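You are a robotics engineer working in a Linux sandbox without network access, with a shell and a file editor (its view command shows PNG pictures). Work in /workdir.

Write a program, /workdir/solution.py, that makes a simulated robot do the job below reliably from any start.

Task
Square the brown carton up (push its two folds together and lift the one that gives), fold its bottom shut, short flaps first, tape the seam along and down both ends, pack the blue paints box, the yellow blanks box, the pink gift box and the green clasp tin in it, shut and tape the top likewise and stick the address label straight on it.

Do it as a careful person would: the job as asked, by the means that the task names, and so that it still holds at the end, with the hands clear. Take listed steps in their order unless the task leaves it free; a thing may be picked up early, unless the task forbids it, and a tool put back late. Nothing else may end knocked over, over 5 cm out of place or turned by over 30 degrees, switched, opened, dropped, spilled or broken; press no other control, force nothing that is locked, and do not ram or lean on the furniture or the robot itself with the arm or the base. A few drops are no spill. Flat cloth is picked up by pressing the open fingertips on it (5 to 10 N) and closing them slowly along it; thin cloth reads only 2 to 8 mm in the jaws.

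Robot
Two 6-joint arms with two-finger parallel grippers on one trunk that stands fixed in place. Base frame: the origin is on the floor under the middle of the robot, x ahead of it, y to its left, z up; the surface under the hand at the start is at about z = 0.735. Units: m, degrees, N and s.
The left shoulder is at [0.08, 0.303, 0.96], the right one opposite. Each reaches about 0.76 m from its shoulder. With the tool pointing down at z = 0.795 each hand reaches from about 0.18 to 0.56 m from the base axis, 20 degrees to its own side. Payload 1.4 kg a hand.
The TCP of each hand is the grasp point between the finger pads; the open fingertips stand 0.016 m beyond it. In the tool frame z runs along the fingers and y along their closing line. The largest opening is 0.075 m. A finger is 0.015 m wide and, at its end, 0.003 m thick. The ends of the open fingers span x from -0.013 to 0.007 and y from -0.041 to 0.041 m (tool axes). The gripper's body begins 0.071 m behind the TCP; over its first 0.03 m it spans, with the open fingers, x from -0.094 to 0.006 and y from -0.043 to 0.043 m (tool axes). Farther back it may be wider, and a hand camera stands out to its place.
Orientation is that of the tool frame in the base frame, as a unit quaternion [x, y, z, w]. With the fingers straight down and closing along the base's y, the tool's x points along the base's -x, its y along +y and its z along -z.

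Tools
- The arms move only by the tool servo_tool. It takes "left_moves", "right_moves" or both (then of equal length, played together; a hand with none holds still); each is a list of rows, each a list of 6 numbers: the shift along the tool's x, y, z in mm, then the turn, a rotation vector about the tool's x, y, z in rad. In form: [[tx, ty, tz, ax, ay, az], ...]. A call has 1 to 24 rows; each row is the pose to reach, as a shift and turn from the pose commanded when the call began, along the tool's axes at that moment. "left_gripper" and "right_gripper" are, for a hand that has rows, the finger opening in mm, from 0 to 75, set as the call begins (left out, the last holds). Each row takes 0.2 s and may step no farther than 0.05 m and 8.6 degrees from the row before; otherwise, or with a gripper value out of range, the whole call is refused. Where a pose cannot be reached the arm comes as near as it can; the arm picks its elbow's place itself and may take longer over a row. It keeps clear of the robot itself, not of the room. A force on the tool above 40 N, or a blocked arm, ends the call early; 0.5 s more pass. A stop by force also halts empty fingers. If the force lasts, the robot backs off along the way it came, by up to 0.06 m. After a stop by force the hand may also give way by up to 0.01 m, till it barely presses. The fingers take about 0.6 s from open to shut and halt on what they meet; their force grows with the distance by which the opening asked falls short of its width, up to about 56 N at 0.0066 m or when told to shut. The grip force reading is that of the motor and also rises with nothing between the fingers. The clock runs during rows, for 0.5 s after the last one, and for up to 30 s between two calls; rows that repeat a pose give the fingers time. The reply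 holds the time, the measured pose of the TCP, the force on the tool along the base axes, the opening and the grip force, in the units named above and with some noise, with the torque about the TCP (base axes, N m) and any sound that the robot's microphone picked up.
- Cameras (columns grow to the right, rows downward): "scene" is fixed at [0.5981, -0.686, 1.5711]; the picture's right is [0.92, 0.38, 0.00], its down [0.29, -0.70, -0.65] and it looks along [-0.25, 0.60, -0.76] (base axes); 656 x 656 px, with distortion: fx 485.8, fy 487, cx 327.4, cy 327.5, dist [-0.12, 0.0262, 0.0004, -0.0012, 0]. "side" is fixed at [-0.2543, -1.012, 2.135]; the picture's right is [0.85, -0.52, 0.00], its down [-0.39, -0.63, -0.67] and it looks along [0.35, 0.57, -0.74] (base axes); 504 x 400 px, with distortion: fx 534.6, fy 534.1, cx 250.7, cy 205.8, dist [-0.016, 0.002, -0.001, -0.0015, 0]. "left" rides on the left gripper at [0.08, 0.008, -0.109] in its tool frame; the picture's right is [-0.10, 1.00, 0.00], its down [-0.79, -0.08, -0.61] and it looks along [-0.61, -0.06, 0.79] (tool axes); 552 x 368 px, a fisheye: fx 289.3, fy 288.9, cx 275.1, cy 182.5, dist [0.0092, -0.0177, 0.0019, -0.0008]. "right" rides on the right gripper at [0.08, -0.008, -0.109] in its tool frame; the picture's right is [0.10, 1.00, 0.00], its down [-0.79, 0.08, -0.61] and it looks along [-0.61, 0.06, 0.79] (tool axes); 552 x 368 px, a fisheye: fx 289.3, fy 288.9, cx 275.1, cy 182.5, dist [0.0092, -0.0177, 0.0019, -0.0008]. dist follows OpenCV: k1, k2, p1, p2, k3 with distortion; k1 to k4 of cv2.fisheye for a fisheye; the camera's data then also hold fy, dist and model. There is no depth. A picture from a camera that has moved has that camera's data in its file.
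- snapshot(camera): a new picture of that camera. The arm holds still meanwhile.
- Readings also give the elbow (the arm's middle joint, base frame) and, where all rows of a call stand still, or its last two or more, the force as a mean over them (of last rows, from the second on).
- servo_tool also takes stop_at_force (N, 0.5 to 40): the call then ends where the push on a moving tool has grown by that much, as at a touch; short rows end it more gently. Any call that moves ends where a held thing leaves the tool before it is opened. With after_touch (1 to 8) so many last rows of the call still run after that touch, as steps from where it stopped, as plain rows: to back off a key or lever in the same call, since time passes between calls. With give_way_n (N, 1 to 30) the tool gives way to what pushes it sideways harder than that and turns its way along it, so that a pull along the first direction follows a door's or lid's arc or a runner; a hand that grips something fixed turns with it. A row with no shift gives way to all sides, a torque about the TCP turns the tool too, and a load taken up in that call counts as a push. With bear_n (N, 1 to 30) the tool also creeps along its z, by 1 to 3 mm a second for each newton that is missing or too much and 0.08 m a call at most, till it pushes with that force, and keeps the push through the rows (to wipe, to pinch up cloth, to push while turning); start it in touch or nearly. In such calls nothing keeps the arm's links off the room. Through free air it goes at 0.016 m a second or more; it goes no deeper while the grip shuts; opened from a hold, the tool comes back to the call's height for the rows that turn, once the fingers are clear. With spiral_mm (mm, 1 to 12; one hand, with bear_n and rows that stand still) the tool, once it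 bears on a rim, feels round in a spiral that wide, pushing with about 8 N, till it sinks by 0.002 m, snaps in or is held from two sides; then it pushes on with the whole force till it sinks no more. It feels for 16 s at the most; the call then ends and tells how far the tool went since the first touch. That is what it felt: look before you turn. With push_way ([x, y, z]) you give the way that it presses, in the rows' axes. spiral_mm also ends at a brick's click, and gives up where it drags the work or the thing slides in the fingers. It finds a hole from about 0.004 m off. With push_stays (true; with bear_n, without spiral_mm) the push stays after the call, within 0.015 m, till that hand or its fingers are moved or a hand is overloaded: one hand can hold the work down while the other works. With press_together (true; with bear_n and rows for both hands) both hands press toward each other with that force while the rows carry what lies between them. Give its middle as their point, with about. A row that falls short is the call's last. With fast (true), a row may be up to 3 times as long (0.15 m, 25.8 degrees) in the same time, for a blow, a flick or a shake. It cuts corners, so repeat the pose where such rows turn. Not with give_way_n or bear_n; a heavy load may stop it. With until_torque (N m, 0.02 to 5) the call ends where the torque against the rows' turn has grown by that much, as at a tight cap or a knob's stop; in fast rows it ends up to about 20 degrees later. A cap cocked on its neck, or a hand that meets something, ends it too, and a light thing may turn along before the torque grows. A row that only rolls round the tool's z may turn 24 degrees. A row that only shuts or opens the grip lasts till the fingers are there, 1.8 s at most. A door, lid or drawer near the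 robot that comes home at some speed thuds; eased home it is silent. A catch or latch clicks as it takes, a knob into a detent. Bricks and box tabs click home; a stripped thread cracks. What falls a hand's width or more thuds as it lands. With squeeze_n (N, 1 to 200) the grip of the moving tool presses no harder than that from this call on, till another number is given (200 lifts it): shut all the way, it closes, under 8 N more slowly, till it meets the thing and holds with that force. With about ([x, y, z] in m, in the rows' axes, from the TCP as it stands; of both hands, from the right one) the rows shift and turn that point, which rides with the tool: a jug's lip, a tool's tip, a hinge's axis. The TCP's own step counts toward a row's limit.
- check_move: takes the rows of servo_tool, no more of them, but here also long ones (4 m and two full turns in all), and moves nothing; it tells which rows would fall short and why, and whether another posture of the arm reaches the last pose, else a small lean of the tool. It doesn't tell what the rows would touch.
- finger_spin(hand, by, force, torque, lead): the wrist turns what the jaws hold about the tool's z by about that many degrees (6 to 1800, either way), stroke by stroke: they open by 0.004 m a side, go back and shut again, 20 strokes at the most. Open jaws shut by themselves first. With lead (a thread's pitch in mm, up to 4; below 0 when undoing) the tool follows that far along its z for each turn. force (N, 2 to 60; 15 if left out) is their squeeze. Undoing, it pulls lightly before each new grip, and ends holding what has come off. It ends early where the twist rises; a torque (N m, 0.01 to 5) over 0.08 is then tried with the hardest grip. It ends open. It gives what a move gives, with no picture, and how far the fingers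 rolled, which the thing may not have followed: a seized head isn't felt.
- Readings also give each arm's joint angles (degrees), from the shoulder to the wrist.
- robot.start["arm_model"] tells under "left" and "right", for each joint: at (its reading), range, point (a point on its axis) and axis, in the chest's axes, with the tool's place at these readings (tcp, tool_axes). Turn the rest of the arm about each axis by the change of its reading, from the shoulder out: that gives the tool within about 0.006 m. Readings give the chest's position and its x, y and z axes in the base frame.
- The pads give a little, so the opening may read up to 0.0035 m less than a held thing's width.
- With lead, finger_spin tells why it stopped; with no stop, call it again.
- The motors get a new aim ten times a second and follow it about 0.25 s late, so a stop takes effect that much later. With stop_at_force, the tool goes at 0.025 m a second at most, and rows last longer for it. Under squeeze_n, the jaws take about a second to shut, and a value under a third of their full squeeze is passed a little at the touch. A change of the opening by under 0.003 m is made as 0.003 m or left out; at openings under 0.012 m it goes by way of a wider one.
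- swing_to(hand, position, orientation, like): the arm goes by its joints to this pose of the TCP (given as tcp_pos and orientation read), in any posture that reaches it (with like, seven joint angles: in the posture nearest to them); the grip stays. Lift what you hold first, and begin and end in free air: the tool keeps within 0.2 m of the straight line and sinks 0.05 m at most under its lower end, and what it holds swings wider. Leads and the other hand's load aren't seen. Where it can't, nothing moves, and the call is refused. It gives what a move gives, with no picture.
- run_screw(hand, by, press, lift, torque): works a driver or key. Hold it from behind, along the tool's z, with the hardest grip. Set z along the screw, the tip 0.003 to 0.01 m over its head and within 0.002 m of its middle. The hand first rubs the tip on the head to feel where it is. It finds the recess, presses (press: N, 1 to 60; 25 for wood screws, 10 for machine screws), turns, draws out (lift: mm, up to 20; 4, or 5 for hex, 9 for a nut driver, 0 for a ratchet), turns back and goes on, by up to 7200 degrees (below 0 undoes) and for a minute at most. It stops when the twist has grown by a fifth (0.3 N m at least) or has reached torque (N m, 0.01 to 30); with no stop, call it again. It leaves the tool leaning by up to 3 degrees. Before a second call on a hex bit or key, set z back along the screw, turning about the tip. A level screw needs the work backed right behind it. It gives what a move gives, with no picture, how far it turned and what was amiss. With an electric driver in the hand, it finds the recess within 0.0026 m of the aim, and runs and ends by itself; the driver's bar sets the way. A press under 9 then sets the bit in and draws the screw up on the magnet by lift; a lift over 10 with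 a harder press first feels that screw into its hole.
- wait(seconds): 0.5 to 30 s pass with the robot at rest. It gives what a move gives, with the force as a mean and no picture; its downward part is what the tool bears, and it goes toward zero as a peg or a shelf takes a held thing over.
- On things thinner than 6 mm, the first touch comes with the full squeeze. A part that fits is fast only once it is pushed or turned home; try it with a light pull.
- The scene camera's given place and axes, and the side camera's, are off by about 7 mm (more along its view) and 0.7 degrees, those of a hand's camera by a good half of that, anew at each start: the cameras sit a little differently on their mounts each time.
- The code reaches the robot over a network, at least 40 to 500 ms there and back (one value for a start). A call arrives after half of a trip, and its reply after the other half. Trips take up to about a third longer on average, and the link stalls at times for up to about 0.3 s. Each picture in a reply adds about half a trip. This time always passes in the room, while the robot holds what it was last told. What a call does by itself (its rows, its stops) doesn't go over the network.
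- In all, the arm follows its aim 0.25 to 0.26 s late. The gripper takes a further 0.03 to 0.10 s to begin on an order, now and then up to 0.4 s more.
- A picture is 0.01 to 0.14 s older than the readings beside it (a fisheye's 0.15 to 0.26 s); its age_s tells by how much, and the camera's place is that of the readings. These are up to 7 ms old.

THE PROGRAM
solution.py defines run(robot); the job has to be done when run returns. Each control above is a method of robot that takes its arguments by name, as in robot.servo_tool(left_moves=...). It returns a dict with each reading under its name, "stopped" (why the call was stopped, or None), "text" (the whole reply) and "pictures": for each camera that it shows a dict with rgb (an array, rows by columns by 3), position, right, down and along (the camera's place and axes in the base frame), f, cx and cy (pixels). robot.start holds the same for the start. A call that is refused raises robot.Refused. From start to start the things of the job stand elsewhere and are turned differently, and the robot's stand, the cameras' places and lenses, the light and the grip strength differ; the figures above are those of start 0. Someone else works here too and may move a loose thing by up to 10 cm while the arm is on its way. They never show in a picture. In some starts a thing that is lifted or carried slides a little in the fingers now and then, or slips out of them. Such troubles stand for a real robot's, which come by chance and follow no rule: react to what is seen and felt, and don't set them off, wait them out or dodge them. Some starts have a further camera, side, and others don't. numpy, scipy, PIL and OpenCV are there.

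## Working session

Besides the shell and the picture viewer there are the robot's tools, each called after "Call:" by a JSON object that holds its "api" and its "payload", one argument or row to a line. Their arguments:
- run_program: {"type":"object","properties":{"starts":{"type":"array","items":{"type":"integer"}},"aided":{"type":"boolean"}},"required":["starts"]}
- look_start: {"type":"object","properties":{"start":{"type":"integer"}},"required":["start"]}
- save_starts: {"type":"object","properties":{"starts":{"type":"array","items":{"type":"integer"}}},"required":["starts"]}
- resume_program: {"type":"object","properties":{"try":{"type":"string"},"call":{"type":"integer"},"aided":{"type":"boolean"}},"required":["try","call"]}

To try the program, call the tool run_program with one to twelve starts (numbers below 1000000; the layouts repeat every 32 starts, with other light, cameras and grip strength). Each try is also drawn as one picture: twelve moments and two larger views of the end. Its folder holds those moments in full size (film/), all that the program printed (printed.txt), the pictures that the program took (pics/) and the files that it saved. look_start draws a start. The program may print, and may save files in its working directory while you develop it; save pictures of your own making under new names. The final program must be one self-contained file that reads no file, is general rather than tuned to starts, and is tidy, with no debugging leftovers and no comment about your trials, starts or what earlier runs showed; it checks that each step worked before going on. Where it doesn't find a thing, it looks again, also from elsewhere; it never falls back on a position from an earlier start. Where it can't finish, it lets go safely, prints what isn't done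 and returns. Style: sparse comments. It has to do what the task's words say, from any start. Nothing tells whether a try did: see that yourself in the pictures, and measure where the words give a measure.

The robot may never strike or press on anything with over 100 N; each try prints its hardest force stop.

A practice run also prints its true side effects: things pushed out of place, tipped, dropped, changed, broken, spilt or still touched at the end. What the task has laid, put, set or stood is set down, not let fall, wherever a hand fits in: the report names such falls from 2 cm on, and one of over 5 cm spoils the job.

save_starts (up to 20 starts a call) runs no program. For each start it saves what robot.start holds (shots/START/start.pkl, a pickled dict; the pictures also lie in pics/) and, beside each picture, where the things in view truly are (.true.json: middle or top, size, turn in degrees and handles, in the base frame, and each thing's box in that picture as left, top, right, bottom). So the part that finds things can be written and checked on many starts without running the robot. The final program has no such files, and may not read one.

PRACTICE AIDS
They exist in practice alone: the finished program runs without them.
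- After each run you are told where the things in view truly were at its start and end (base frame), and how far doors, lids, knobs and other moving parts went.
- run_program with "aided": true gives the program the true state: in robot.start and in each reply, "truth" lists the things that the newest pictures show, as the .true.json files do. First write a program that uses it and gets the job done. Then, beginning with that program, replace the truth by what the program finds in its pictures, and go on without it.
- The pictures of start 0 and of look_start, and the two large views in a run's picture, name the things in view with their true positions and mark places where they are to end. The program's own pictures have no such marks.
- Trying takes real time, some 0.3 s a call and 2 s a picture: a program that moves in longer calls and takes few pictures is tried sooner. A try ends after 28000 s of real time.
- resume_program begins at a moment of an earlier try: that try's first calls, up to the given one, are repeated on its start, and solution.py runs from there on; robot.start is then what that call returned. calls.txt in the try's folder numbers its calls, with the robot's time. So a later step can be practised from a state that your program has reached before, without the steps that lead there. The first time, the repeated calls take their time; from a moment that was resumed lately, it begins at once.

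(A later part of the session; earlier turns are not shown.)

```bash
cd /workdir; cat dev/geo.py dev/kin.py dev/rig.py
```

```text
import numpy as np
import cv2
from scipy.spatial.transform import Rotation as Rot


def vec(*a):
    return np.array(a, float)


def unit(v):
    return np.asarray(v, float) / np.linalg.norm(v)


def frame(p=(0, 0, 0), R=None):
    T = np.eye(4)
    T[:3, 3] = p
    if R is not None:
        T[:3, :3] = R
    return T


def turn(axis, deg):
    return Rot.from_rotvec(unit(axis) * np.radians(deg)).as_matrix()


def rx(deg):
    return turn((1, 0, 0), deg)


def ry(deg):
    return turn((0, 1, 0), deg)


def rz(deg):
    return turn((0, 0, 1), deg)


def inv(T):
    return frame(-T[:3, :3].T @ T[:3, 3], T[:3, :3].T)


def at(T, p):
    return np.asarray(p, float) @ T[:3, :3].T + T[:3, 3]


def rotvec(R):
    return Rot.from_matrix(R).as_rotvec()


def twist(x):
    return frame(x[:3], Rot.from_rotvec(x[3:6]).as_matrix())


def shifted(T, d):
    return frame(T[:3, 3] + d, T[:3, :3])


def blend(A, B, s):
    w = rotvec(A[:3, :3].T @ B[:3, :3])
    return frame(A[:3, 3] * (1 - s) + B[:3, 3] * s, A[:3, :3] @ Rot.from_rotvec(w * s).as_matrix())


def apart(A, B):
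    return np.linalg.norm(A[:3, 3] - B[:3, 3]), np.degrees(np.linalg.norm(rotvec(A[:3, :3].T @ B[:3, :3])))


def wrap(deg, period=360):
    return (deg + period / 2) % period - period / 2


def heading(v):
    return np.degrees(np.arctan2(v[1], v[0]))


DOWN = np.diag([-1.0, 1.0, -1.0])


def down(yaw=0, pitch=0, roll=0):
    """Fingers down, leaned forward by pitch towards the heading yaw, then rolled."""
    return rz(yaw) @ ry(-pitch) @ DOWN @ rz(roll)


class View:
    """One picture with its lens and pose."""

    def __init__(self, pic, name=''):
        self.name, self.rgb = name, np.ascontiguousarray(pic['rgb'])
        axes = np.column_stack([pic['right'], pic['down'], pic['along']])
        self.T = frame(pic['position'], Rot.from_matrix(axes).as_matrix())
        self.f = vec(pic['f'], pic.get('fy', pic['f']))
        self.c = vec(pic['cx'], pic['cy'])
        self.k = np.array(pic.get('dist', np.zeros(5)), float)
        self.fisheye = pic.get('model') == 'fisheye'
        self.h, self.w = self.rgb.shape[:2]

    def lens(self, P):
        k = self.k
        if self.fisheye:
            r = np.hypot(P[..., 0], P[..., 1]) + 1e-12
            t = np.arctan2(r, P[..., 2])
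            u = np.minimum(t, 1.4) ** 2
            s = t * (1 + u * (k[0] + u * (k[1] + u * (k[2] + u * k[3])))) / r
            return P[..., :2] * s[..., None] * self.f + self.c
        z = np.maximum(P[..., 2], 1e-3)
        x, y = P[..., 0] / z, P[..., 1] / z
        u = np.minimum(x * x + y * y, 1.5)
        s = 1 + u * (k[0] + u * (k[1] + u * k[4]))
        xd = x * s + 2 * k[2] * x * y + k[3] * (u + 2 * x * x)
        yd = y * s + k[2] * (u + 2 * y * y) + 2 * k[3] * x * y
        return np.stack([xd, yd], -1) * self.f + self.c

    def pixel(self, P, T=None):
        return self.lens(at(inv(self.T if T is None else T), P))

    def local_ray(self, uv):
        uv = np.asarray(uv, float)
        m = (uv - self.c) / self.f
        for _ in range(12):
            if self.fisheye:
                t = np.linalg.norm(m, axis=-1, keepdims=True) + 1e-12
                d = np.concatenate([m * np.sin(t) / t, np.cos(t)], -1)
            else:
                d = np.concatenate([m, np.ones_like(m[..., :1])], -1)
            m = m + (uv - self.lens(d)) / self.f
        return d / np.linalg.norm(d, axis=-1, keepdims=True)

    def ray(self, uv):
        return self.local_ray(uv) @ self.T[:3, :3].T

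    def ground(self, uv, z):
        d = self.ray(uv)
        return self.T[:3, 3] + d * ((z - self.T[2, 3]) / np.minimum(d[..., 2], -1e-3))[..., None]
from geo import *

UPPER, FORE, CRANK, NECK = 0.264, 0.2522, 13.76, 0.074
WRIST = vec(-0.044, 0, -0.1664)
LOW, HIGH = vec(-140, -86, 4, -86, -86, -116), vec(140, 116, 173, 86, 86, 116)


def forward(side, q):
    """Tool pose and the six joint axes (point, direction) for the angles heading, shoulder, elbow, pitch, yaw, roll."""
    base = vec(0.06, 0.3 * side, 0.96)
    H = rz(q[0])
    n = H[:, 1]
    shoulder = base + 0.02 * H[:, 0]
    elbow = shoulder + UPPER * (H @ ry(q[1]))[:, 2]
    knuckle = elbow + FORE * (H @ ry(q[1] + q[2] - CRANK))[:, 2]
    N = H @ ry(q[1] + q[2] + q[3])
    wrist = knuckle + NECK * N[:, 2]
    R = N @ rx(-q[4]) @ rz(q[5])
    points = np.array([base, shoulder, elbow, knuckle, wrist, wrist])
    axes = np.array([(0, 0, 1), n, n, n, -N[:, 0], R[:, 2]])
    return frame(wrist - R @ WRIST, R), points, axes


def inverse(side, T):
    """Joint angles for a tool pose and how many degrees they stay off their ends (negative: out of reach)."""
    w = at(T, WRIST) - vec(0.06, 0.3 * side, 0.96)
    h = heading(w)
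    H = rz(h)
    R, w = H.T @ T[:3, :3], H.T @ w
    pitch = np.degrees(np.arctan2(R[0, 2], R[2, 2])) % 360
    pitch -= 360 * (pitch > 300)
    yaw = np.degrees(np.arcsin(np.clip(R[1, 2], -1, 1)))
    roll = np.degrees(np.arctan2(R[1, 0], R[1, 1]))
    a, b = w[0] - 0.02 - NECK * np.sin(np.radians(pitch)), w[2] - NECK * np.cos(np.radians(pitch))
    c = (a * a + b * b - UPPER ** 2 - FORE ** 2) / (2 * UPPER * FORE)
    bend = np.arccos(np.clip(c, -1, 1))
    shoulder = np.degrees(np.arctan2(a, b) - np.arctan2(FORE * np.sin(bend), UPPER + FORE * np.cos(bend)))
    elbow = np.degrees(bend) + CRANK
    q = vec(h, shoulder, elbow, pitch - shoulder - elbow, yaw, roll)
    room = min((q - LOW).min(), (HIGH - q).min(), (0.96 - c) * 150)
    return q, room


def joints_of(side, read):
    return vec(-side * read[0], read[1], read[3], read[4], side * (read[5] - 90), -side * read[6])


def jacobian(side, q, point=None):
    T, P, A = forward(side, q)
    return np.hstack([np.cross(A, (T[:3, 3] if point is None else point) - P), A]).T
from kin import *

TABLE = 0.735
DRAG = vec(0.3, 1.4, 1.15, 1.8, 1.6, 2.2)
STIFF = np.radians(vec(80, 80, 80, 10, 10, 10))
SAG = vec(0, 0, -0.3, 0.45, 0, 0)
ERROR_MEAN = np.r_[np.zeros(6), 0.25, 0.15, 0.1, 0.5, 0.5, 1.0, np.zeros(2), np.zeros(5), np.zeros(6)]
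ERROR_SPREAD = np.r_[1.0, 1.5, 1.5, 3, 2, 4, 0.15, 0.12, 0.1, 0.35, 0.3, 0.6, 0.8, 0.5, 7, 6, 3, 0.5, 1.0, 4, 4, 4, 0.35, 0.35, 0.35]
MM_DEG = np.r_[[1e-3] * 3, [np.pi / 180] * 3]
TIP = vec(-0.003, 0, 0.016)


def tip(p, R, point=TIP):
    """The tool pose that has this point of the hand at p."""
    return frame(vec(*p) - R @ vec(*point), R)


class Failure(Exception):
    pass


class Arm:
    """An arm's commanded pose and a model of where its hand truly is.

    error holds joint offsets, backlash, wrist droop, the base's misplacement and the camera's.
    """

    weight, heavy = 0.0, np.zeros(3)

    def __init__(self, name, side, reading):
        self.name, self.side = name, side
        self.error = ERROR_MEAN.copy()
        self.way, self.trim = np.zeros(6), np.zeros(6)
        self.push, self.contact = np.zeros(3), vec(0, 0, 0.016)
        self.note(reading)
        self.sent = self.read
        self.aim = self.link(self.motor, self.way)

    def note(self, r):
        self.read = frame(r[self.name + '_tcp_pos'], Rot.from_quat(r[self.name + '_orientation']).as_matrix())
        self.motor = joints_of(self.side, r[self.name + '_joint angles'])
        self.width = r[self.name + '_grip_width']
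        self.force = vec(*r[self.name + '_ft_force'])

    def droop(self, q, e):
        _, P, A = forward(self.side, q)
        heavy = at(forward(self.side, q)[0], (-0.044, 0, -0.11))
        load = np.cross(heavy - P[3:5], (0, 0, -1))
        return np.r_[0, 0, 0, e[12:14] * np.tanh((load * A[3:5]).sum(1) / 0.02), 0]

    def stand(self, e):
        B = frame((0.06, 0.3 * self.side, 0.96))
        return B @ twist(np.r_[e[14:19], 0] * MM_DEG) @ inv(B)

    def link(self, motor, way, e=None):
        e = self.error if e is None else e
        return motor + e[:6] - e[6:12] * way + self.droop(motor, e)

    def hand(self, motor, way, e=None):
        e = self.error if e is None else e
        return self.stand(e) @ forward(self.side, self.link(motor, way, e))[0]

    @property
    def pose(self):
        return self.hand(self.motor, self.way)

    @property
    def goal(self):
        return self.stand(self.error) @ forward(self.side, self.aim)[0]

    def angles(self, T):
        return inverse(self.side, inv(self.stand(self.error)) @ T)[0]

    def room(self, T):
        q, room = inverse(self.side, inv(self.stand(self.error)) @ T)
        q = q - self.error[:6]
        return min(room + 3, (q - LOW - DRAG).min(), (HIGH - DRAG - q).min(), inverse(self.side, forward(self.side, q)[0])[1] + 3)

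    def within(self, T, margin=3):
        """The pose, leaned about the fingertips as little as it takes to be in reach."""
        end = at(T, TIP)
        across = rz(heading(end - (0.06, 0.3 * self.side, 0))) @ vec(0, -1, 0)
        for lean in [0] + [k * s for k in range(3, 64, 3) for s in (1, -1)]:
            S = tip(end, turn(across, lean) @ T[:3, :3])
            if self.room(S) >= margin:
                return S
        return T

    def lever(self, q, point=None):
        return jacobian(self.side, q, at(forward(self.side, q)[0], self.contact if point is None else point))[:3]

    def sag(self, q):
        return SAG + self.lever(q, self.heavy)[2] * self.weight / STIFF

    @property
    def pressing(self):
        """The force that the hand puts on what it touches, reckoned from how far the joints are held back."""
        torque = (inverse(self.side, self.sent)[0] - self.motor - self.sag(self.motor) - DRAG * self.way) * STIFF
        weight = 1 / (DRAG * STIFF + 0.1)
        return np.linalg.lstsq(self.lever(self.motor).T * weight[:, None], torque * weight, rcond=None)[0]

    def order(self, q, push=None, ease=1.0):
        """The pose to command so that the links come to q against friction and backlash, and push with that force."""
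        self.push = self.push if push is None else push
        self.way = np.clip(self.way + (q - self.aim) / 0.25, -1, 1)
        self.aim = q
        e = self.error
        motor = q - e[:6] - self.droop(q - e[:6], e)
        motor += (e[6:12] + DRAG) * self.way * ease + self.sag(q) + self.trim
        motor += self.lever(q).T @ self.push / STIFF
        return forward(self.side, np.clip(motor, LOW - 1, HIGH + 1))[0]


class Rig:
    def __init__(self, robot):
        self.robot = robot
        self.L, self.R = Arm('left', 1, robot.start), Arm('right', -1, robot.start)
        self.arms = (self.L, self.R)
        self.cameras = [c for c in ('scene', 'side') if c in robot.start['pictures']]

    def call(self, name, **args):
        r = getattr(self.robot, name)(**args)
        if 'left_tcp_pos' in r:
            for arm in self.arms:
                arm.note(r)
        return r

    def send(self, orders, **options):
        """Play commanded poses, given for each arm in lists of equal length."""
        rows = {arm: [] for arm in orders}
        for i in range(len(next(iter(orders.values())))):
            last = {arm: rows[arm][-1] if rows[arm] else arm.sent for arm in orders}
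            n = 1 + int(max(np.max(np.divide(apart(last[arm], orders[arm][i]), (0.047, 8.2))) for arm in orders))
            for arm in orders:
                rows[arm] += [blend(last[arm], orders[arm][i], (k + 1) / n) for k in range(n)]
        total = len(next(iter(rows.values())))
        size = int(np.ceil(total / np.ceil(total / 24)))
        for first in range(0, total, size):
            args = dict(options)
            for arm in rows:
                part = rows[arm][first:first + size]
                steps = [inv(arm.sent) @ T for T in part]
                args[arm.name + '_moves'] = [np.r_[S[:3, 3] * 1000, rotvec(S[:3, :3])].tolist() for S in steps]
                arm.sent = part[-1]
            r = self.call('servo_tool', **args)
            if r['stopped'] or 'out of reach' in r['text']:
                for arm in rows:
                    self.lost(arm, r)
                return False
        return True

    def lost(self, arm, r):
        arm.way = np.zeros(6)
        arm.sent, arm.aim = arm.read, arm.link(arm.motor, arm.way)

    def move(self, paths, step=0.03, swing=6.0, push=None, rows=1, **options):
        """Take the hands through true poses along straight lines, in step with each other."""
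        paths = {arm: np.reshape(path, (-1, 4, 4)) for arm, path in paths.items()}
        dense = {arm: [arm.goal] for arm in paths}
        for i in range(max(map(len, paths.values()))):
            ends = {arm: (dense[arm][-1], path[min(i, len(path) - 1)]) for arm, path in paths.items()}
            n = max(rows, 1 + int(max(np.max(np.divide(apart(*ends[arm]), (step, swing))) for arm in paths) - 1e-6))
            for arm in paths:
                dense[arm] += [blend(*ends[arm], (k + 1) / n) for k in range(n)]
        for arm in paths:
            if min(arm.room(T) for T in dense[arm][1:]) < min(-2.5, arm.room(dense[arm][0]) - 0.5):
                raise Failure(f'the {arm.name} hand cannot reach there')
        orders = {}
        for arm in paths:
            forces = np.linspace(arm.push, (push or {}).get(arm, arm.push), len(dense[arm]))
            orders[arm] = [arm.order(arm.angles(T), F) for T, F in zip(dense[arm][1:], forces[1:])]
        return self.send(orders, **options)

    def travel(self, goals, pace=7.0, **options):
        """Take the hands to true poses by their joints."""
        ends = {arm: (arm.aim, arm.angles(T)) for arm, T in goals.items()}
        n = 1 + int(max(np.max(np.abs(b - a) / vec(0.7, 0.7, 0.8, 1, 1, 1.1)) for a, b in ends.values()) / pace)
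        return self.send({arm: [arm.order(a + (b - a) * (k + 1) / n) for k in range(n)] for arm, (a, b) in ends.items()}, **options)

    def settle(self, *arms, tolerance=0.0025, tries=3):
        """Nudge free hands until their readings agree with their goals."""
        for _ in range(tries):
            orders = {}
            for arm in arms:
                off, turned = apart(arm.pose, arm.goal)
                if off > tolerance or turned > tolerance * 500:
                    miss = arm.aim - arm.link(arm.motor, arm.way)
                    miss *= np.abs(miss) > vec(0.12, 0.12, 0.15, 0.25, 0.3, 0.5)
                    ahead = miss * arm.way > 0
                    arm.way = np.where(miss == 0, arm.way, np.sign(miss))
                    arm.trim = np.where(ahead, arm.trim + miss, np.where(miss == 0, arm.trim, 0))
                    orders[arm] = [arm.order(arm.aim)]
            if not orders:
                break
            self.send(orders)
        for arm in arms:
            arm.trim = arm.trim * 0.5

    def grip(self, arm, mm, squeeze=200, rows=1):
        self.send({arm: [arm.sent] * rows}, **{arm.name + '_gripper': mm, 'squeeze_n': squeeze})
        return arm.width
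```

```bash
cd /workdir; cat dev/ex.py dev/job.py dev/harness.py dev/plan.py
```

```text
from rig import *; from harness import *
def fresh(robot,s=10):
    g=Rig(Spy(robot)); cal=pickle.load(open('/workdir/dev/cal.pkl','rb'))
    for a in g.arms: a.error=cal[s,a.name]; a.aim=a.link(a.motor,a.way)
    return g
def rep(g,t,*arms):
    for a in arms: say(g.robot.n,t,a.name[0],'miss',((a.pose-a.goal)[:3,3]*1000).round(0),'dq',(a.link(a.motor,a.way)-a.aim).round(1),'F',a.force,'P',a.pressing.round(1),'w',a.width)
def snap(g,c='scene',t='',q=False):
    g.call('snapshot',camera=c)
    if not q: say(g.robot.n,t,g.robot.carton())
ROLLER=vec(0.14,-0.05,0)
def gun_at(P,s,beta):
    sv=rz(s)@vec(1,0,0); b=np.radians(beta); X=-(np.cos(b)*sv+np.sin(b)*vec(0,0,1)); Z=-np.cross(sv,(0,0,1)); R=np.column_stack([X,np.cross(Z,X),Z])
    return frame(vec(*P)-R@ROLLER,R)
def aimcam(arm,eye,target,best=True):
    side=arm.side; M=frame((0.08,0.008*side,-0.109),Rot.from_matrix(np.column_stack([(-.1*side,1,0),(-.79,-.08*side,-.61),(-.61,-.06*side,.79)])).as_matrix())
    z=unit(vec(*target)-vec(*eye)); x=unit(np.cross(z,(0.001,0,1))); c=[frame(eye,np.column_stack([x,np.cross(z,x),z])@rz(r))@inv(M) for r in range(-180,180,15)]
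    return c
def tr(g,n):
    t=g.robot.truth.get(n); say(g.robot.n,n,{k:v for k,v in t.items() if k not in('name','box')} if t else None)
def look_from(g,arm,target,dirs,dist,off=(0,-22)):
    """best reachable tool pose whose camera looks at target from one of dirs"""
    side=arm.side; M=frame((0.08,0.008*side,-0.109),Rot.from_matrix(np.column_stack([(-.1*side,1,0),(-.79,-.08*side,-.61),(-.61,-.06*side,.79)])).as_matrix())
    best=None
    for d in dirs:
        z=-unit(d); x=unit(np.cross(z,(0.01,0.02,1))); eye=vec(*target)-z*dist
        for r in range(-180,180,10):
            T=frame(eye,np.column_stack([x,np.cross(z,x),z])@rz(r)@rx(off[1]))@inv(M)
            low=min(at(T,p)[2] for p in ((0,0,.016),(-.094,.05,-.07),(-.094,-.05,-.07),(.1,0,-.1)))
            sc=min(arm.room(T),15)+min(0,low-0.83)*1000-np.abs(arm.angles(T)-arm.aim).max()*.02
            if best is None or sc>best[0]: best=(sc,T)
    return best
def mount(side): return frame((0.08,0.008*side,-0.109),Rot.from_matrix(np.column_stack([(-.1*side,1,0),(-.79,-.08*side,-.61),(-.61,-.06*side,.79)])).as_matrix())
def handview(g,arm):
    r=g.call('snapshot',camera=arm.name); v=View(r['pictures'][arm.name],arm.name)
    v.T=arm.pose@inv(arm.read)@v.T@twist(arm.error[19:25]*MM_DEG); pickle.dump(v,open(f'snaps/{g.robot.n:04d}_view.pkl','wb')); return v
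up=lambda T,h:shifted(T,(0,0,h))
ROLLER=vec(0.142,-0.05,0)
GN=frame((-0.08,-0.021,-0.006),down(0)); GV=frame((-0.04,-0.021,-0.006),down(180))
def load(arm,hold):
    if hold is None: arm.weight=0; arm.contact=vec(0,0,0.016)
    else: arm.weight=4.6; arm.heavy=at(inv(hold),(0.02,-0.005,0)); arm.contact=at(inv(hold),ROLLER)
def take_gun(g,G,hold):
    R=g.R; g.travel({R:up(G@hold,.09)},right_gripper=55); g.move({R:G@hold},step=.02); w=g.grip(R,0,rows=3); load(R,hold); g.move({R:up(G@hold,.07)},step=.02); return w
def lay_gun(g,G,hold):
    R=g.R; g.move({R:up(G@hold,.003)},step=.015); load(R,None); g.move({R:G@hold},rows=2); g.grip(R,55,rows=2); g.move({R:up(G@hold,.09)})
def cpose(g):
    t=g.robot.truth['brown carton']; return frame((*t['centre'][:2],TABLE),rz(t['yaw']+90))
def tilt(g):
    t=g.robot.truth; o=[]
    for n in ('brown carton','brown carton inside','brown carton back wall'):
        if n in t and t[n]['n']==g.robot.n: o.append({k:v for k,v in t[n].items() if k in('centre','top','yaw','tilt','axis','foot_top_z')})
    say('   ',o)
def box_at(x,y,s,z=0.127): return frame((x,y,TABLE+z),rz(s))
def hinge(B,k):
    yaw,r,h={'+x':(0,.11,.047),'-x':(180,.11,.047),'+y':(90,.075,.051),'-y':(-90,.075,.051)}[k]
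    return B@frame((0,0,0),rz(yaw))@frame((r,0,h))
def on_flap(H,a,r,side,lean,fwd,back,gap=.004):
    """closed fingertips on a flap at angle a; back=+-1: hinge y direction that the camera looks from"""
    d=vec(-np.sin(np.radians(a)),0,np.cos(np.radians(a))); n=vec(d[2],0,-d[0])
    R=ry(lean)@down(-90*back,fwd)
    return H@tip(r*d+gap*n+vec(0,side*back,0),R)
def tbox(g):
    t=g.robot.truth; a,b=t['brown carton'],t['brown carton back wall']
    c=(vec(*a['centre'])+vec(*b['centre']))/2; return frame(c,rz(wrap(a['yaw']-90,180)+90))
def normal(H,a): return H[:3,:3]@vec(np.cos(np.radians(a)),0,np.sin(np.radians(a)))
def arc(H,a,r,side=0,gap=.002):
    s,c=np.sin(np.radians(a)),np.cos(np.radians(a)); return at(H,(-r*s+gap*c,side,r*c+gap*s))
def flap_angle(H,arm):
    p=at(inv(H),at(arm.pose,arm.contact)); return np.degrees(np.arctan2(-p[0],p[2])),np.hypot(p[0],p[2])
def fold_pair(g,H,pose,F,target,step=15,look=False):
    F={k:F for k in H}; a=10
    for _ in range(24):
        g.move({k:pose(k,a) for k in H},step=.008,rows=2,push={k:-normal(H[k],a-4)*F[k] for k in H})
        got={k:flap_angle(H[k],k) for k in H}; say(g.robot.n,round(a),[(round(F[k],1),round(got[k][0]),round(got[k][1]*1000),k.pressing.round(0)) for k in H])
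        if look: snap(g)
        for k in H: F[k]=float(np.clip(F[k]+np.clip((a-got[k][0])*.14,-1.5,1.5),2,12))
        mean=np.mean([v[0] for v in got.values()])
        if a>=target and mean>target-8: return True
        a=min(target,max(a,min(a,mean+3)+step))
    return False
def true_gun(g,G):
    t=g.robot.truth['red tape gun']; c=vec(*t['centre']); d=unit(vec(*t['handles'][0])-c); m=G[:3,:3]@unit(vec(-.087,-.021,-.006))
    w=np.cross(m,d); return frame(c,Rot.from_rotvec(w).as_matrix()@G[:3,:3])
from ex import *
O,UP=vec(0,0,0),vec(0,0,1)
REVERSED=frame((-0.052,-0.021,-0.006),down(180))
def note(g,t,*arms):
    say(g.robot.n,t,*['%s miss %s P %s'%(a.name[0],((at(a.pose,a.contact)-at(a.goal,a.contact))*1000).round(0),a.pressing.round(1)) for a in arms])
def seebox(g,s=115):
    snap(g); t=g.robot.truth; a=t['brown carton']; yaw=a['yaw']+90
    c=vec(*a['centre'])+rz(a['yaw'])@vec(0,.075,0)
    return frame(c,rz(s+wrap(a['yaw']-s,180)))
def tape_pass(g,B,reach,release):
    L,R=g.arms; X=B[:3,0]; s=heading(X); g.grasp=REVERSED
    def go(x,z,b,F=O,**k): g.move({R:gun_at(at(B,(x,0,z+.053)),s,b)@g.grasp},push={R:F},**k)
    def ro(t): say(g.robot.n,t,'roller',(at(inv(B),at(R.pose,R.contact))*1000-(0,0,53)).round(0),'P',(R.pressing@B[:3,:3]).round(1))
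    go(-.15,.04,115); snap(g,q=1); snap(g,'left',q=1)
    g.grasp=inv(true_gun(g,R.pose@inv(g.grasp)))@R.pose; load(R,g.grasp); say('grasp',(g.grasp[:3,3]*1000).round(0),apart(g.grasp,REVERSED))
    b=112; where=lambda:at(inv(B),at(R.pose,R.contact))-(0,0,.053)
    go(-.15,-.046,b); g.settle(R); ro('near')
    go(-.124,-.046,b,X*1.5,step=.012); go(-.124,-.046,b,X*4,rows=2); ro('wall')
    go(-.124,-.010,b,X*4+UP*.5,step=.007); ro('up')
    for z in (.008,.016,.024,.032):
        go(-.122,z,b,X*3.5+UP*.5,step=.005); ro('edge')
        if where()[0]>-.114: break
    else: raise Failure('edge')
    go(-.09,.012,b,X-UP*2,step=.008); ro('over')
    go(-.08,.012,b,X-UP*5,step=.005); ro('top')
    if where()[2]<.002: raise Failure('fell')
    go(-.02,.012,100,X*.5-UP*5,step=.009); ro('top')
    if release:
        g.move({L:L.goal},rows=3,push={L:O}); g.move({L:L.within(shifted(L.goal,X*.09+UP*.04))}); g.travel({L:frame((.36,.45,.98),down(20,15))})
        go(.055,.012,90,X*.5-UP*5,step=.009); ro('top')
    x=.055 if release else -.02
    go(x,.012,115,-UP*3); go(x,.012,126,-UP*3); ro('tilt')
    go(x-.02,.09,110); ro('off')
def clasp_pose(B,axis,arm,half,z,toe,lean):
    """closed fingertips on the wall whose outward normal has this heading"""
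    n=rz(axis)@vec(1,0,0); fwd=axis-90*arm.side
    return tip(B[:3,3]+n*half+UP*z,turn(np.cross(UP,n),toe)@down(fwd,lean))
def quarter(g,B,to,z=.03,look=True):
    """turn the carton clockwise by two fingertips"""
    L,R=g.arms; s=heading(B[:3,0]); k=int(np.round((s-130)/90)); a0=s-90*k; half=(.1118,.0768)[k%2]
    def poses(B,a,gap,z): return {arm:arm.within(clasp_pose(B,a+90-90*arm.side,arm,half+gap+.003,z,18,25)) for arm in g.arms}
    def squeeze(a,F): return {arm:-arm.side*F*(rz(a)@vec(1,0,0)) for arm in g.arms}
    g.travel(poses(B,a0,.03,z+.07),left_gripper=0,right_gripper=0); g.move(poses(B,a0,.02,z)); g.move(poses(B,a0,0,z),step=.008,push=squeeze(a0,1)); g.move(poses(B,a0,0,z),rows=2,push=squeeze(a0,5)); note(g,'clasp',L,R)
    by=wrap(heading(to[:3,0])-s); n=int(abs(by)/30+.99)
    for i in range(n):
        way=[poses(blend(B,to,u),a0+by*u,0,z) for u in (i+np.arange(1,5)/4)/n]
        g.move({arm:[w[arm] for w in way] for arm in g.arms},push=squeeze(a0+by*(i+1)/n,5),swing=9); note(g,'turn',L,R)
        if look: snap(g)
    g.move(poses(to,a0+by,0,z),rows=2,push=squeeze(0,0)); g.move(poses(to,a0+by,.02,z)); g.move(poses(to,a0+by,.03,z+.07))

def lay_gun(g,G,hold):
    R=g.R; g.move({R:up(G@hold,.02)},step=.02); g.settle(R); g.move({R:up(G@hold,-.012)},step=.005,stop_at_force=6); load(R,None); note(g,'laid',R); say(((R.pose-G@hold)[:3,3]*1000).round(0))
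    g.grip(R,55,rows=2); g.move({R:up(R.goal,.09)})
import pickle, os, sys, time, traceback
import numpy as np
np.set_printoptions(precision=3,suppress=True,linewidth=200)
_log=None
def say(*a):
    global _log
    if _log is None: _log=open('log.txt','w')
    print(*a,file=_log,flush=True)
class Spy:
    """Counts calls, logs replies and keeps the newest truth."""
    def __init__(s,robot,n=0):
        s._r=robot; s.start=robot.start; s.Refused=robot.Refused; s.n=n; s.truth={}; s.log=[]; s._take(robot.start)
    def _take(s,r):
        for t in r.get('truth') or []: s.truth[t['name']]=dict(t,n=s.n)
    def __getattr__(s,name):
        if name.startswith('__'): raise AttributeError(name)
        f=getattr(s._r,name)
        def g(**k):
            r=f(**k); s.n+=1; s._take(r); s.last=r
            s.log.append((s.n,name,{a:b for a,b in k.items() if not a.endswith('moves')},{a:b for a,b in r.items() if a!='pictures'}))
            extra=[l for l in r['text'].split('\n') if not l.startswith(('clock','left_','right_','chest','left joints','right joints','stops so far','stopped in row'))]
            if name!='snapshot' and (extra or r.get('stopped')): say('  [%d]'%s.n,name,r.get('stopped'),extra)
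            if name=='snapshot':
                import cv2
                os.makedirs('snaps',exist_ok=True); c=k['camera']; p=r['pictures'][c]
                pickle.dump((p,r.get('truth')),open(f'snaps/{s.n:04d}_{c}.pkl','wb')); cv2.imwrite(f'snaps/{s.n:04d}_{c}.png',p['rgb'][:,:,::-1])
            return r
        return g
    def __getstate__(s): return {}
    def __setstate__(s,d): pass
    def carton(s):
        o=[]
        for k,t in s.truth.items():
            if 'carton' in k and t['n']>=s.n-2:
                k=k.replace('brown carton','').strip()
                if 'now' in t: abs(t['now'])>2.5 and o.append(''.join(w[0] for w in k.split())+('k' if k.startswith('back') else '')+'=%g'%t['now'])
                elif not k: o.append('C%s y%g t%g'%(t['centre'],t['yaw'],t['tilt']))
                else: pass
        return ' '.join(sorted(o))
def keep(g,tag=''):
    os.makedirs('ck',exist_ok=True); pickle.dump(g,open(f'ck/{g.robot.n}.pkl','wb')); say(f'== checkpoint {g.robot.n} {tag}')
def again(robot,run,n):
    g=pickle.load(open(f'/workdir/runs/{run}/ck/{n}.pkl','rb')); g.robot=Spy(robot,n)
    if type(robot).__name__=='Dry': robot.adopt(g,run,n)
    return g
def guarded(f):
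    def run(robot):
        t=time.time()
        try: f(robot)
        except Exception: say(traceback.format_exc()); print('EXC',traceback.format_exc()[-600 if type(robot).__name__=='Dry' else -90:])
        say('real time',round(time.time()-t))
    return run
"""offline helpers: hand point model, carton panels, clearance, drawing"""
from ex import *
def hand_points(w=0.0):
    P=[]
    for s in (-1,1):
        for t in np.linspace(0,1,14):
            z=.016-t*.087; x0=-.013-t*.081; x1=.007
            for x in np.linspace(x0,x1,2+int((x1-x0)/.008)):
                P+=[(x,s*(w/2),z),(x,s*min(w/2+.003+t*.025,max(.043,w/2+.003)),z)]
    for x in np.linspace(-.094,.006,9):
        for y in np.linspace(-.05,.05,9):
            for z in (-.071,-.086,-.101): P.append((x,y,z))
    for z in np.linspace(-.1,-.2,9):
        for a in np.radians(np.arange(0,360,30)): P.append((-.044+.036*np.cos(a),.036*np.sin(a),z))
    for t in np.linspace(0,1,8): P.append((t*.08,0,-.135+t*.026))
    for d in np.array([(i,j,k) for i in (-1,1) for j in (-1,1) for k in (-1,1)])*.014: P.append(vec(.085,0,-.115)+d)
    return np.array(P)
def arm_points(arm,T,w=0.0):
    q=arm.angles(T); _,J,A=forward(arm.side,q); out=[at(T,hand_points(w))]
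    for a,b,r in ((J[2],J[3],.03),(J[3],J[4],.035)):
        u=unit(b-a); n=A[1]; m=np.cross(u,n)
        for t in np.linspace(0,1,10):
            out.append([a+(b-a)*t+r*(np.cos(k)*n+np.sin(k)*m) for k in np.arange(8)*np.pi/4])
    return np.vstack(out)
def boxdist(P,T,half):
    d=np.abs(at(inv(T),P))-half
    return np.linalg.norm(np.maximum(d,0),axis=1)+np.minimum(d.max(1),0)
def panels(B,up=(0,0,0,0),low=(0,0,0,0)):
    """B: centre of the box, x long, z up. flap angles inward for +x,-x,+y,-y"""
    o={}
    for k,(yaw,r,wd,h) in enumerate(((0,.11,.15,.047),(180,.11,.15,.047),(90,.075,.22,.051),(-90,.075,.22,.051))):
        W=B@frame((0,0,0),rz(yaw))@frame((r,0,0)); n='+x -x +y -y'.split()[k]
        o['wall'+n]=(W,vec(.00175,wd/2,h))
        o['up'+n]=(W@frame((0,0,h),ry(-up[k]))@frame((0,0,.038)),vec(.00175,wd/2-.003,.038))
        o['low'+n]=(W@frame((0,0,-h),ry(low[k]))@frame((0,0,-.038)),vec(.00175,wd/2-.003,.038))
    return o
def near(P,o,lim=.02):
    d={k:boxdist(P,*v).min() for k,v in o.items()}; d['table']=P[:,2].min()-TABLE
    return {k:int(round(v*1000)) for k,v in d.items() if v<lim}
def ck(run,n): return pickle.load(open(f'/workdir/runs/{run}/ck/{n}.pkl','rb'))
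def sweep(arm,Ts,o,w=0.0,joint=False,lim=.02):
    """print worst room and clearance along a list of poses"""
    for i,(A,B) in enumerate(zip(Ts,Ts[1:])):
        if joint:
            qa,qb=arm.angles(A),arm.angles(B); S=[arm.stand(arm.error)@forward(arm.side,qa+(qb-qa)*s)[0] for s in np.linspace(0,1,15)]
        else: S=[blend(A,B,s) for s in np.linspace(0,1,12)]
        worst={}
        for T in S:
            for k,v in near(arm_points(arm,T,w),o,lim).items(): worst[k]=min(worst.get(k,99),v)
        print(arm.name[0],i,'room',round(min(arm.room(T) for T in S)),'q',arm.angles(B).round(0),worst)
def gun_points():
    P=[(x,-.021+y,-.006+z) for x in np.linspace(-.152,-.02,10) for y in (-.012,.012) for z in (-.018,.018)]
    P+=[(.038+.053*np.cos(a),.006+.053*np.sin(a),z) for a in np.arange(20)*np.pi/10 for z in (-.028,0,.025)]
    P+=[(.142+.012*np.cos(a),-.05+.012*np.sin(a),z) for a in np.arange(6)*np.pi/3 for z in (-.028,0,.025)]+[(.131,-.027,z) for z in (-.028,0,.025)]
    return np.array(P)
def full_points(arm,T,w=0.0):
    q=arm.angles(T); _,J,A=forward(arm.side,q); out=[at(T,hand_points(w))]
    bend=J[2]-.06*(rz(q[0])@ry(q[1]+q[2]))[:,0]
    for a,b,r in ((J[1],J[2],.036),(J[2],bend,.036),(bend,J[3],.028),(J[3],J[4],.036)):
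        u=unit(b-a); n=A[1]; m=np.cross(u,n)
        for t in np.linspace(-.08,1.08,12): out.append([a+(b-a)*t+r*(np.cos(k)*n+np.sin(k)*m) for k in np.arange(8)*np.pi/4])
    return np.vstack(out)
def gap(P,Q):
    from scipy.spatial import cKDTree
    return cKDTree(P).query(Q)[0].min()
```

```bash
cd /workdir; cat solution.py; for r in 019 020 023 025 029 031 039; do echo "=== $r"; cat runs/${r}_start10/solution.py; done
```

```text
import sys; sys.path.insert(0,'/workdir/dev')
from job import *
@guarded
def run(robot):
    g=again(robot,'039_start10',123); L,R=g.arms
    B=seebox(g); say(B[:3,3])
    tape_pass(g,B,0,True); snap(g); keep(g)
    if g.robot.truth['brown carton front bottom flap']['now']<84: return
    G=frame((0.55,-0.40,0.764),rz(-82))
    g.move({R:gun_at(at(B,(-.2,0,.11)),119,115)@REVERSED})
    g.travel({R:up(G@REVERSED,.17)}); g.move({R:up(G@REVERSED,.07)}); lay_gun(g,G,REVERSED); tr(g,'red tape gun')
    g.move({R:frame((.33,-.25,.98),down(0,20))})
    B=seebox(g); keep(g)
    quarter(g,B,frame(B[:3,3],rz(40))); B=seebox(g,40); keep(g)
    quarter(g,B,frame(B[:3,3],rz(-55))); B=seebox(g); keep(g)
=== 019
import sys; sys.path.insert(0,'/workdir/dev')
from ex import *
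@guarded
def run(robot):
    g=fresh(robot); L,R=g.arms; O=vec(0,0,0)
    G=frame((0.446,-0.252,0.764),rz(2)); P=frame((0.55,-0.40,0.764),rz(-82))
    take_gun(g,G,GN); g.move({R:up(P@GN,.07)}); lay_gun(g,P,GN); snap(g); tr(g,'red tape gun')
    C=cpose(g)@frame((0,-.075,0)); D=frame((0.42,-0.03,TABLE))
    H={L:tip((0,.13,.009),rx(-15)@down(0)),R:tip((0,-.13,.0125),rx(15)@down(0))}
    g.travel({a:up(C@T,.06) for a,T in H.items()},left_gripper=0,right_gripper=0)
    g.move({a:C@T for a,T in H.items()},step=.015); g.move({a:C@T for a,T in H.items()},push={L:vec(0,0,-4),R:vec(0,0,-4)},rows=2)
    k=unit(D[:3,3]-C[:3,3])*1.5
    g.move({a:D@T for a,T in H.items()},push={L:vec(0,0,-4)+k,R:vec(0,0,-4)+k},step=.015); rep(g,'drag',L,R)
    g.move({a:up(D@T,.04) for a,T in H.items()},push={L:O,R:O},step=.02); snap(g); keep(g)
    C=cpose(g)@frame((0,-.075,0))
    def ends(gap,zr=0,zl=0): return {L:C@tip((0,.185+gap,.004+zl),rx(-38)@down(0),(-.003,-.003,.016)),R:C@tip((0,-.185-gap,.0087+zr),rx(38)@down(0),(-.003,.007,.016))}
    g.move(ends(.015,.03,.03),right_gripper=8); g.move(ends(.015),step=.01); rep(g,'down',L,R)
    f=lambda F,z:{L:C[:3,:3]@vec(0,-F,-2),R:C[:3,:3]@vec(0,F,z)}
    g.move(ends(.015),push=f(0,-2),rows=2); g.move(ends(0),push=f(5,-2),step=.005); rep(g,'touch',L,R); snap(g,'right'); keep(g)
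    for F,z in ((14,0),(18,.012),(22,.02),(26,.025)):
        g.move(ends(0,z),push=f(F,0.5),rows=3); rep(g,F,L,R); snap(g)
        if g.robot.truth['brown carton back wall']['now']<170: break
    keep(g)
=== 020
import sys; sys.path.insert(0,'/workdir/dev')
from ex import *
@guarded
def run(robot):
    g=again(robot,'019_start10',27); L,R=g.arms; O=vec(0,0,0)
    C=frame((0.423,-0.02,TABLE),rz(-1)); EDGE=vec(-.003,.007,.016); R.contact=EDGE
    def fold(a): return vec(0,-.035-.15*np.cos(np.radians(a)),.0035+.15*np.sin(np.radians(a)))
    def go(a,left,aim=.185,k=1):
        c=fold(a); tq=k*min(.1+.016*a,.9); d=unit(vec(0,aim,0)-c); t=vec(0,np.sin(np.radians(a)),np.cos(np.radians(a))); F=d*np.clip(tq/.15/max(d@t,.05),0,14)
        T=C@tip(c,rx(np.interp(a,(60,140),(38,15)))@down(0,np.interp(a,(20,90),(0,15))),EDGE)
        g.move({L:left,R:T},push={R:C[:3,:3]@F,L:vec(0,-F[1]*(left is TL),-2*(left is TL))},step=.015)
    TL=C@tip((0,.185,.004),rx(-38)@down(0),(-.003,-.003,.016))
    for a in (25,45,65,85,100): go(a,TL); rep(g,a,R); snap(g) if a in (45,100) else 0
    keep(g)
    go(110,TL,aim=.12); TL2=shifted(TL,(0,.10,.12)); go(112,TL2,aim=.09); rep(g,112,R); snap(g)
    for a in (125,140): go(a,TL2,aim=.11); rep(g,a,R); snap(g)
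    keep(g)
    go(120,TL2,aim=.1,k=.4); go(95,TL2,aim=.03,k=0); g.move({R:shifted(R.goal,(0,-.04,.03))}); snap(g); keep(g)
=== 023
import sys; sys.path.insert(0,'/workdir/dev')
from ex import *
@guarded
def run(robot):
    g=again(robot,'020_start10',45); L,R=g.arms; O=vec(0,0,0); TIP=vec(-.003,0,.016); L.contact=R.contact=TIP
    C=frame((0.411,0.043,TABLE),rz(-3))
    def pinch(a,phi=15): return ry(a)@rz(phi)@down(0,90,-90)
    T=C@frame((-.095,0.02,.153),pinch(25))
    g.move({R:shifted(R.goal,(-.06,-.03,.05)),L:frame((.33,.40,.95),down(0))})
    g.travel({R:C@frame((-.17,-.10,.2),pinch(60,20))},right_gripper=65); g.travel({R:T@frame((0,0,-.06))}); g.move({R:T},step=.015); snap(g); snap(g,'right',q=1); rep(g,'in',R)
    g.move({R:up(T,.02)},rows=4,right_gripper=0); snap(g); tilt(g); rep(g,'pinch',R); keep(g)
    D=frame((0.46,-0.05,TABLE),rz(-145))
    for P in (C@frame((-.07,-.0,.22),pinch(40)),frame((.38,-.05,1.0),rz(-25)@pinch(65)),frame((.39,-.10,1.02),rz(-80)@pinch(90)),D@frame((.075,0.02,.26),pinch(100))):
        g.move({R:P},step=.02); snap(g); tilt(g)
    rep(g,'hang',R); keep(g)
    g.move({R:D@frame((.075,0.02,.22),pinch(95))},step=.01); snap(g); tilt(g); rep(g,'down',R)
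    g.grip(R,40,rows=3); g.move({R:R.goal@frame((0,0,-.06))}); snap(g); tilt(g); keep(g)
=== 025
import sys; sys.path.insert(0,'/workdir/dev')
from ex import *
@guarded
def run(robot):
    g=again(robot,'023_start10',53); L,R=g.arms; O=vec(0,0,0)
    C=frame((0.411,0.043,TABLE),rz(-3))
    def pinch(a,phi=15): return ry(a)@rz(phi)@down(0,90,-90)
    D=frame((0.45,-0.02,TABLE),rz(-158))
    g.move({R:[C@frame((-.085,.02,.27),pinch(35)),frame((.36,-.02,1.03),rz(-25)@pinch(65))]},step=.025)
    g.move({R:[frame((.37,-.08,1.02),rz(-80)@pinch(90)),D@frame((.075,0.02,.26),pinch(100))]},step=.025)
    g.move({R:D@frame((.075,0.02,.222),pinch(95))},step=.01)
    g.grip(R,40,rows=3); g.move({R:D@frame((.078,.02,.28),pinch(105))}); snap(g); keep(g)
    B=tbox(g); say(B[:3,3],heading(B[:3,0]))
    def short(a,r=.06,lean=25,gap=.004): return {L:on_flap(hinge(B,'+x'),a,r,.025,lean,0,1,gap),R:on_flap(hinge(B,'-x'),a,r,.025,lean,10,-1,gap)}
    P=short(0,gap=.025)
    g.move({R:frame((.40,-.17,1.02),down(22,20))},right_gripper=0); g.travel({L:up(P[L],.04),R:up(P[R],.03)},left_gripper=0); g.move(P); snap(g)
    for aa in ((0,15,30,45),(60,75,90),(105,120,135)):
        Q=[short(a,np.interp(a,(45,135),(.06,.05))) for a in aa]; g.move({a:[q[a] for q in Q] for a in g.arms},step=.01); rep(g,aa[-1],L,R); snap(g)
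    keep(g)
    Q=[short(90,.05),short(80,.04,gap=.07)]; g.move({a:[q[a] for q in Q] for a in g.arms},step=.015); snap(g); keep(g)
=== 029
import sys; sys.path.insert(0,'/workdir/dev')
from ex import *
@guarded
def run(robot):
    g=again(robot,'025_start10',70); L,R=g.arms; O=vec(0,0,0)
    B=tbox(g); HS={L:hinge(B,'+x'),R:hinge(B,'-x')}
    def short(a,r=.06,lean=25,gap=.003): return {L:on_flap(HS[L],a,r,.025,lean,0,1,gap),R:on_flap(HS[R],a,r,.025,lean,5,-1,gap)}
    for a,l in ((150,8),(172,-10)):
        g.move(short(a,.058,l),step=.008,push={k:-4.5*normal(H,a) for k,H in HS.items()}); rep(g,a,L,R); snap(g)
    g.move(short(110,.05,15),step=.015,push={L:O,R:O}); g.move({a:a.within(T) for a,T in short(80,.03,25,gap=.085).items()}); snap(g); keep(g)
    B=tbox(g); HN,HF=hinge(B,'+y'),hinge(B,'-y')
    def long(a,gap=.003,h=0):
        r=np.interp(a,(45,90),(.055,.045))
        return {L:up(tip(arc(HF,a,r,0,gap),B[:3,:3]@rx(22)@down(180,50)),h),R:up(tip(arc(HN,a,r,0,gap),HN[:3,:3]@down(180,50)),h)}
    g.travel(long(0,.025,.05),right_gripper=70); g.move(long(0,.025)); snap(g)
    for a in (15,40,65,90):
        g.move(long(a),step=.008,push={L:-normal(HF,a)*a/22,R:-normal(HN,a)*a/22}); rep(g,a,L,R); snap(g)
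    g.move(long(40,.02),push={L:O,R:O},step=.015); snap(g); keep(g)
    B=tbox(g); hold=lambda h:B@tip((.055,0,.053+h),down(180,55))
    g.move({R:shifted(R.goal,(-.05,-.10,.04)),L:up(L.goal,.03)}); g.move({L:hold(.07)},left_gripper=72); g.move({L:hold(.035)},step=.01)
    g.move({L:hold(0)},push={L:vec(0,0,-10)},step=.008); rep(g,'hold',L); snap(g); keep(g)
=== 031
import sys; sys.path.insert(0,'/workdir/dev')
from ex import *
@guarded
def run(robot):
    g=again(robot,'029_start10',77); L,R=g.arms; O=vec(0,0,0); Z=vec(0,0,1)
    B=tbox(g); H={R:hinge(B,'+y'),L:hinge(B,'-y')}; Y=B[:3,1]
    def near(a,gap=.002,r=.06): return tip(arc(H[R],a,r,.012,gap),H[R][:3,:3]@down(180,np.interp(a,(0,90),(70,45))))
    def far(a,w,r=.05,gap=.002): return tip(arc(H[L],a,r,.062,gap),B[:3,:3]@down(180,55),(-.003,w/2,.016))
    g.travel({L:up(far(0,0,gap=0),.06),R:up(near(0,.025),.05)},right_gripper=70,left_gripper=60); g.move({L:far(0,0,gap=0),R:near(0,.025)})
    g.move({R:near(0),L:L.goal},step=.008,left_gripper=0); snap(g); keep(g)
    for F in (4,6,8,10):
        g.move({R:near(18),L:L.goal},rows=2,push={R:-Y*F-Z,L:Y*F-Z*2}); rep(g,F,L,R); snap(g)
        closed=((L.pose-L.goal)[:3,3]-(R.pose-R.goal)[:3,3])@Y; say(closed)
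        if closed>0.005: break
    for a in (40,65,90):
        f=-normal(H[R],a)*3; g.move({R:near(a,r=.055),L:L.goal},step=.008,push={R:f,L:-Y*(f@Y)-Z}); rep(g,a,L,R); snap(g)
    g.move({R:R.goal,L:L.goal},rows=2,push={R:-Z*12,L:O},left_gripper=60); rep(g,'pin',L,R); snap(g); keep(g)
    L.contact=vec(-.003,.03,.016); g.move({L:far(0,.06,.06)},step=.01)
    for F in (4,6,8,10):
        g.move({R:R.goal,L:far(18,.06,.06)},rows=2,push={L:Y*F-Z,R:-Y*F*.7-Z*12}); rep(g,F,L,R); snap(g)
        closed=((L.pose-L.goal)[:3,3]-(R.pose-R.goal)[:3,3])@Y; say(closed)
        if closed>0.005: break
    for a,r in ((40,.055),(65,.05),(90,.045)):
        f=-normal(H[L],a)*3; g.move({R:R.goal,L:far(a,.06,r)},step=.008,push={L:f,R:-Y*(f@Y)*.5-Z*8}); rep(g,a,L,R); snap(g)
    L.contact=TIP; g.move({R:R.goal,L:L.goal},rows=2,push={L:-Z*10,R:O})
    g.move({R:shifted(R.goal,(-.02,-.10,.06))}); rep(g,'hold',L); snap(g); keep(g)
=== 039
import sys; sys.path.insert(0,'/workdir/dev')
from ex import *
@guarded
def run(robot):
    g=again(robot,'031_start10',97); L,R=g.arms; O=vec(0,0,0); Z=vec(0,0,1)
    B=tbox(g); H={R:hinge(B,'+y'),L:hinge(B,'-y')}; Y=B[:3,1]
    def far(a,tw,w=0,gap=0,r=.05,lean=55): return tip(arc(H[L],a,r,.068,gap),B[:3,:3]@rx(-tw)@down(180,lean),(-.003,w/2,.016))
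    g.move({L:far(0,0)},rows=3,left_gripper=0)
    g.move({L:[far(b,b+3) for b in range(10,61,10)]+[far(48,48),far(35,35)]},step=.008,swing=5,push={L:-Z*1}); L.contact=vec(-.003,.025,.016)
    g.move({L:far(35,0,.05,.002,.057)},swing=5,left_gripper=50); snap(g); B=tbox(g); H[L]=hinge(B,'-y')
    for a,F in ((55,4),(72,6.5),(90,8.5)):
        g.move({L:far(a,0,.05,.002,.06)},step=.008,push={L:-normal(H[L],a)*F}); rep(g,a,L,R); snap(g)
    L.contact=TIP; B=tbox(g); say('L in box',at(inv(B),at(L.pose,TIP)))
    hold=lambda lean:tip(at(B,(.07,0,.053)),B[:3,:3]@down(180,lean))
    g.move({L:hold(55)},rows=3,push={L:-Z*12})
    g.move({R:R.goal,L:hold(50)},rows=3,push={L:-Z*16,R:O})
    g.move({R:shifted(R.goal,(-.02,-.10,.06))}); snap(g)
    g.move({L:hold(30)},rows=3,push={L:-Z*20}); rep(g,'hold',L); snap(g); keep(g); say('L in box',at(inv(tbox(g)),at(L.pose,TIP)))
    if g.robot.truth['brown carton front bottom flap']['now']<84: return
    G=frame((0.55,-0.40,0.764),rz(-82)); V=frame((-0.052,-0.021,-0.006),down(180))
    g.move({R:frame((.33,-.25,.95),down(0,20))})
    say(take_gun(g,G,V)); snap(g); keep(g)
    B=tbox(g); s=heading(B[:3,0]); X=B[:3,0]
    P=lambda x,z: at(B,(x,0,z))
    g.move({R:up(R.goal,.1)})
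    g.travel({R:gun_at(P(-.19,.06),s,120)@V}); snap(g); keep(g); tr(g,'red tape gun')
```

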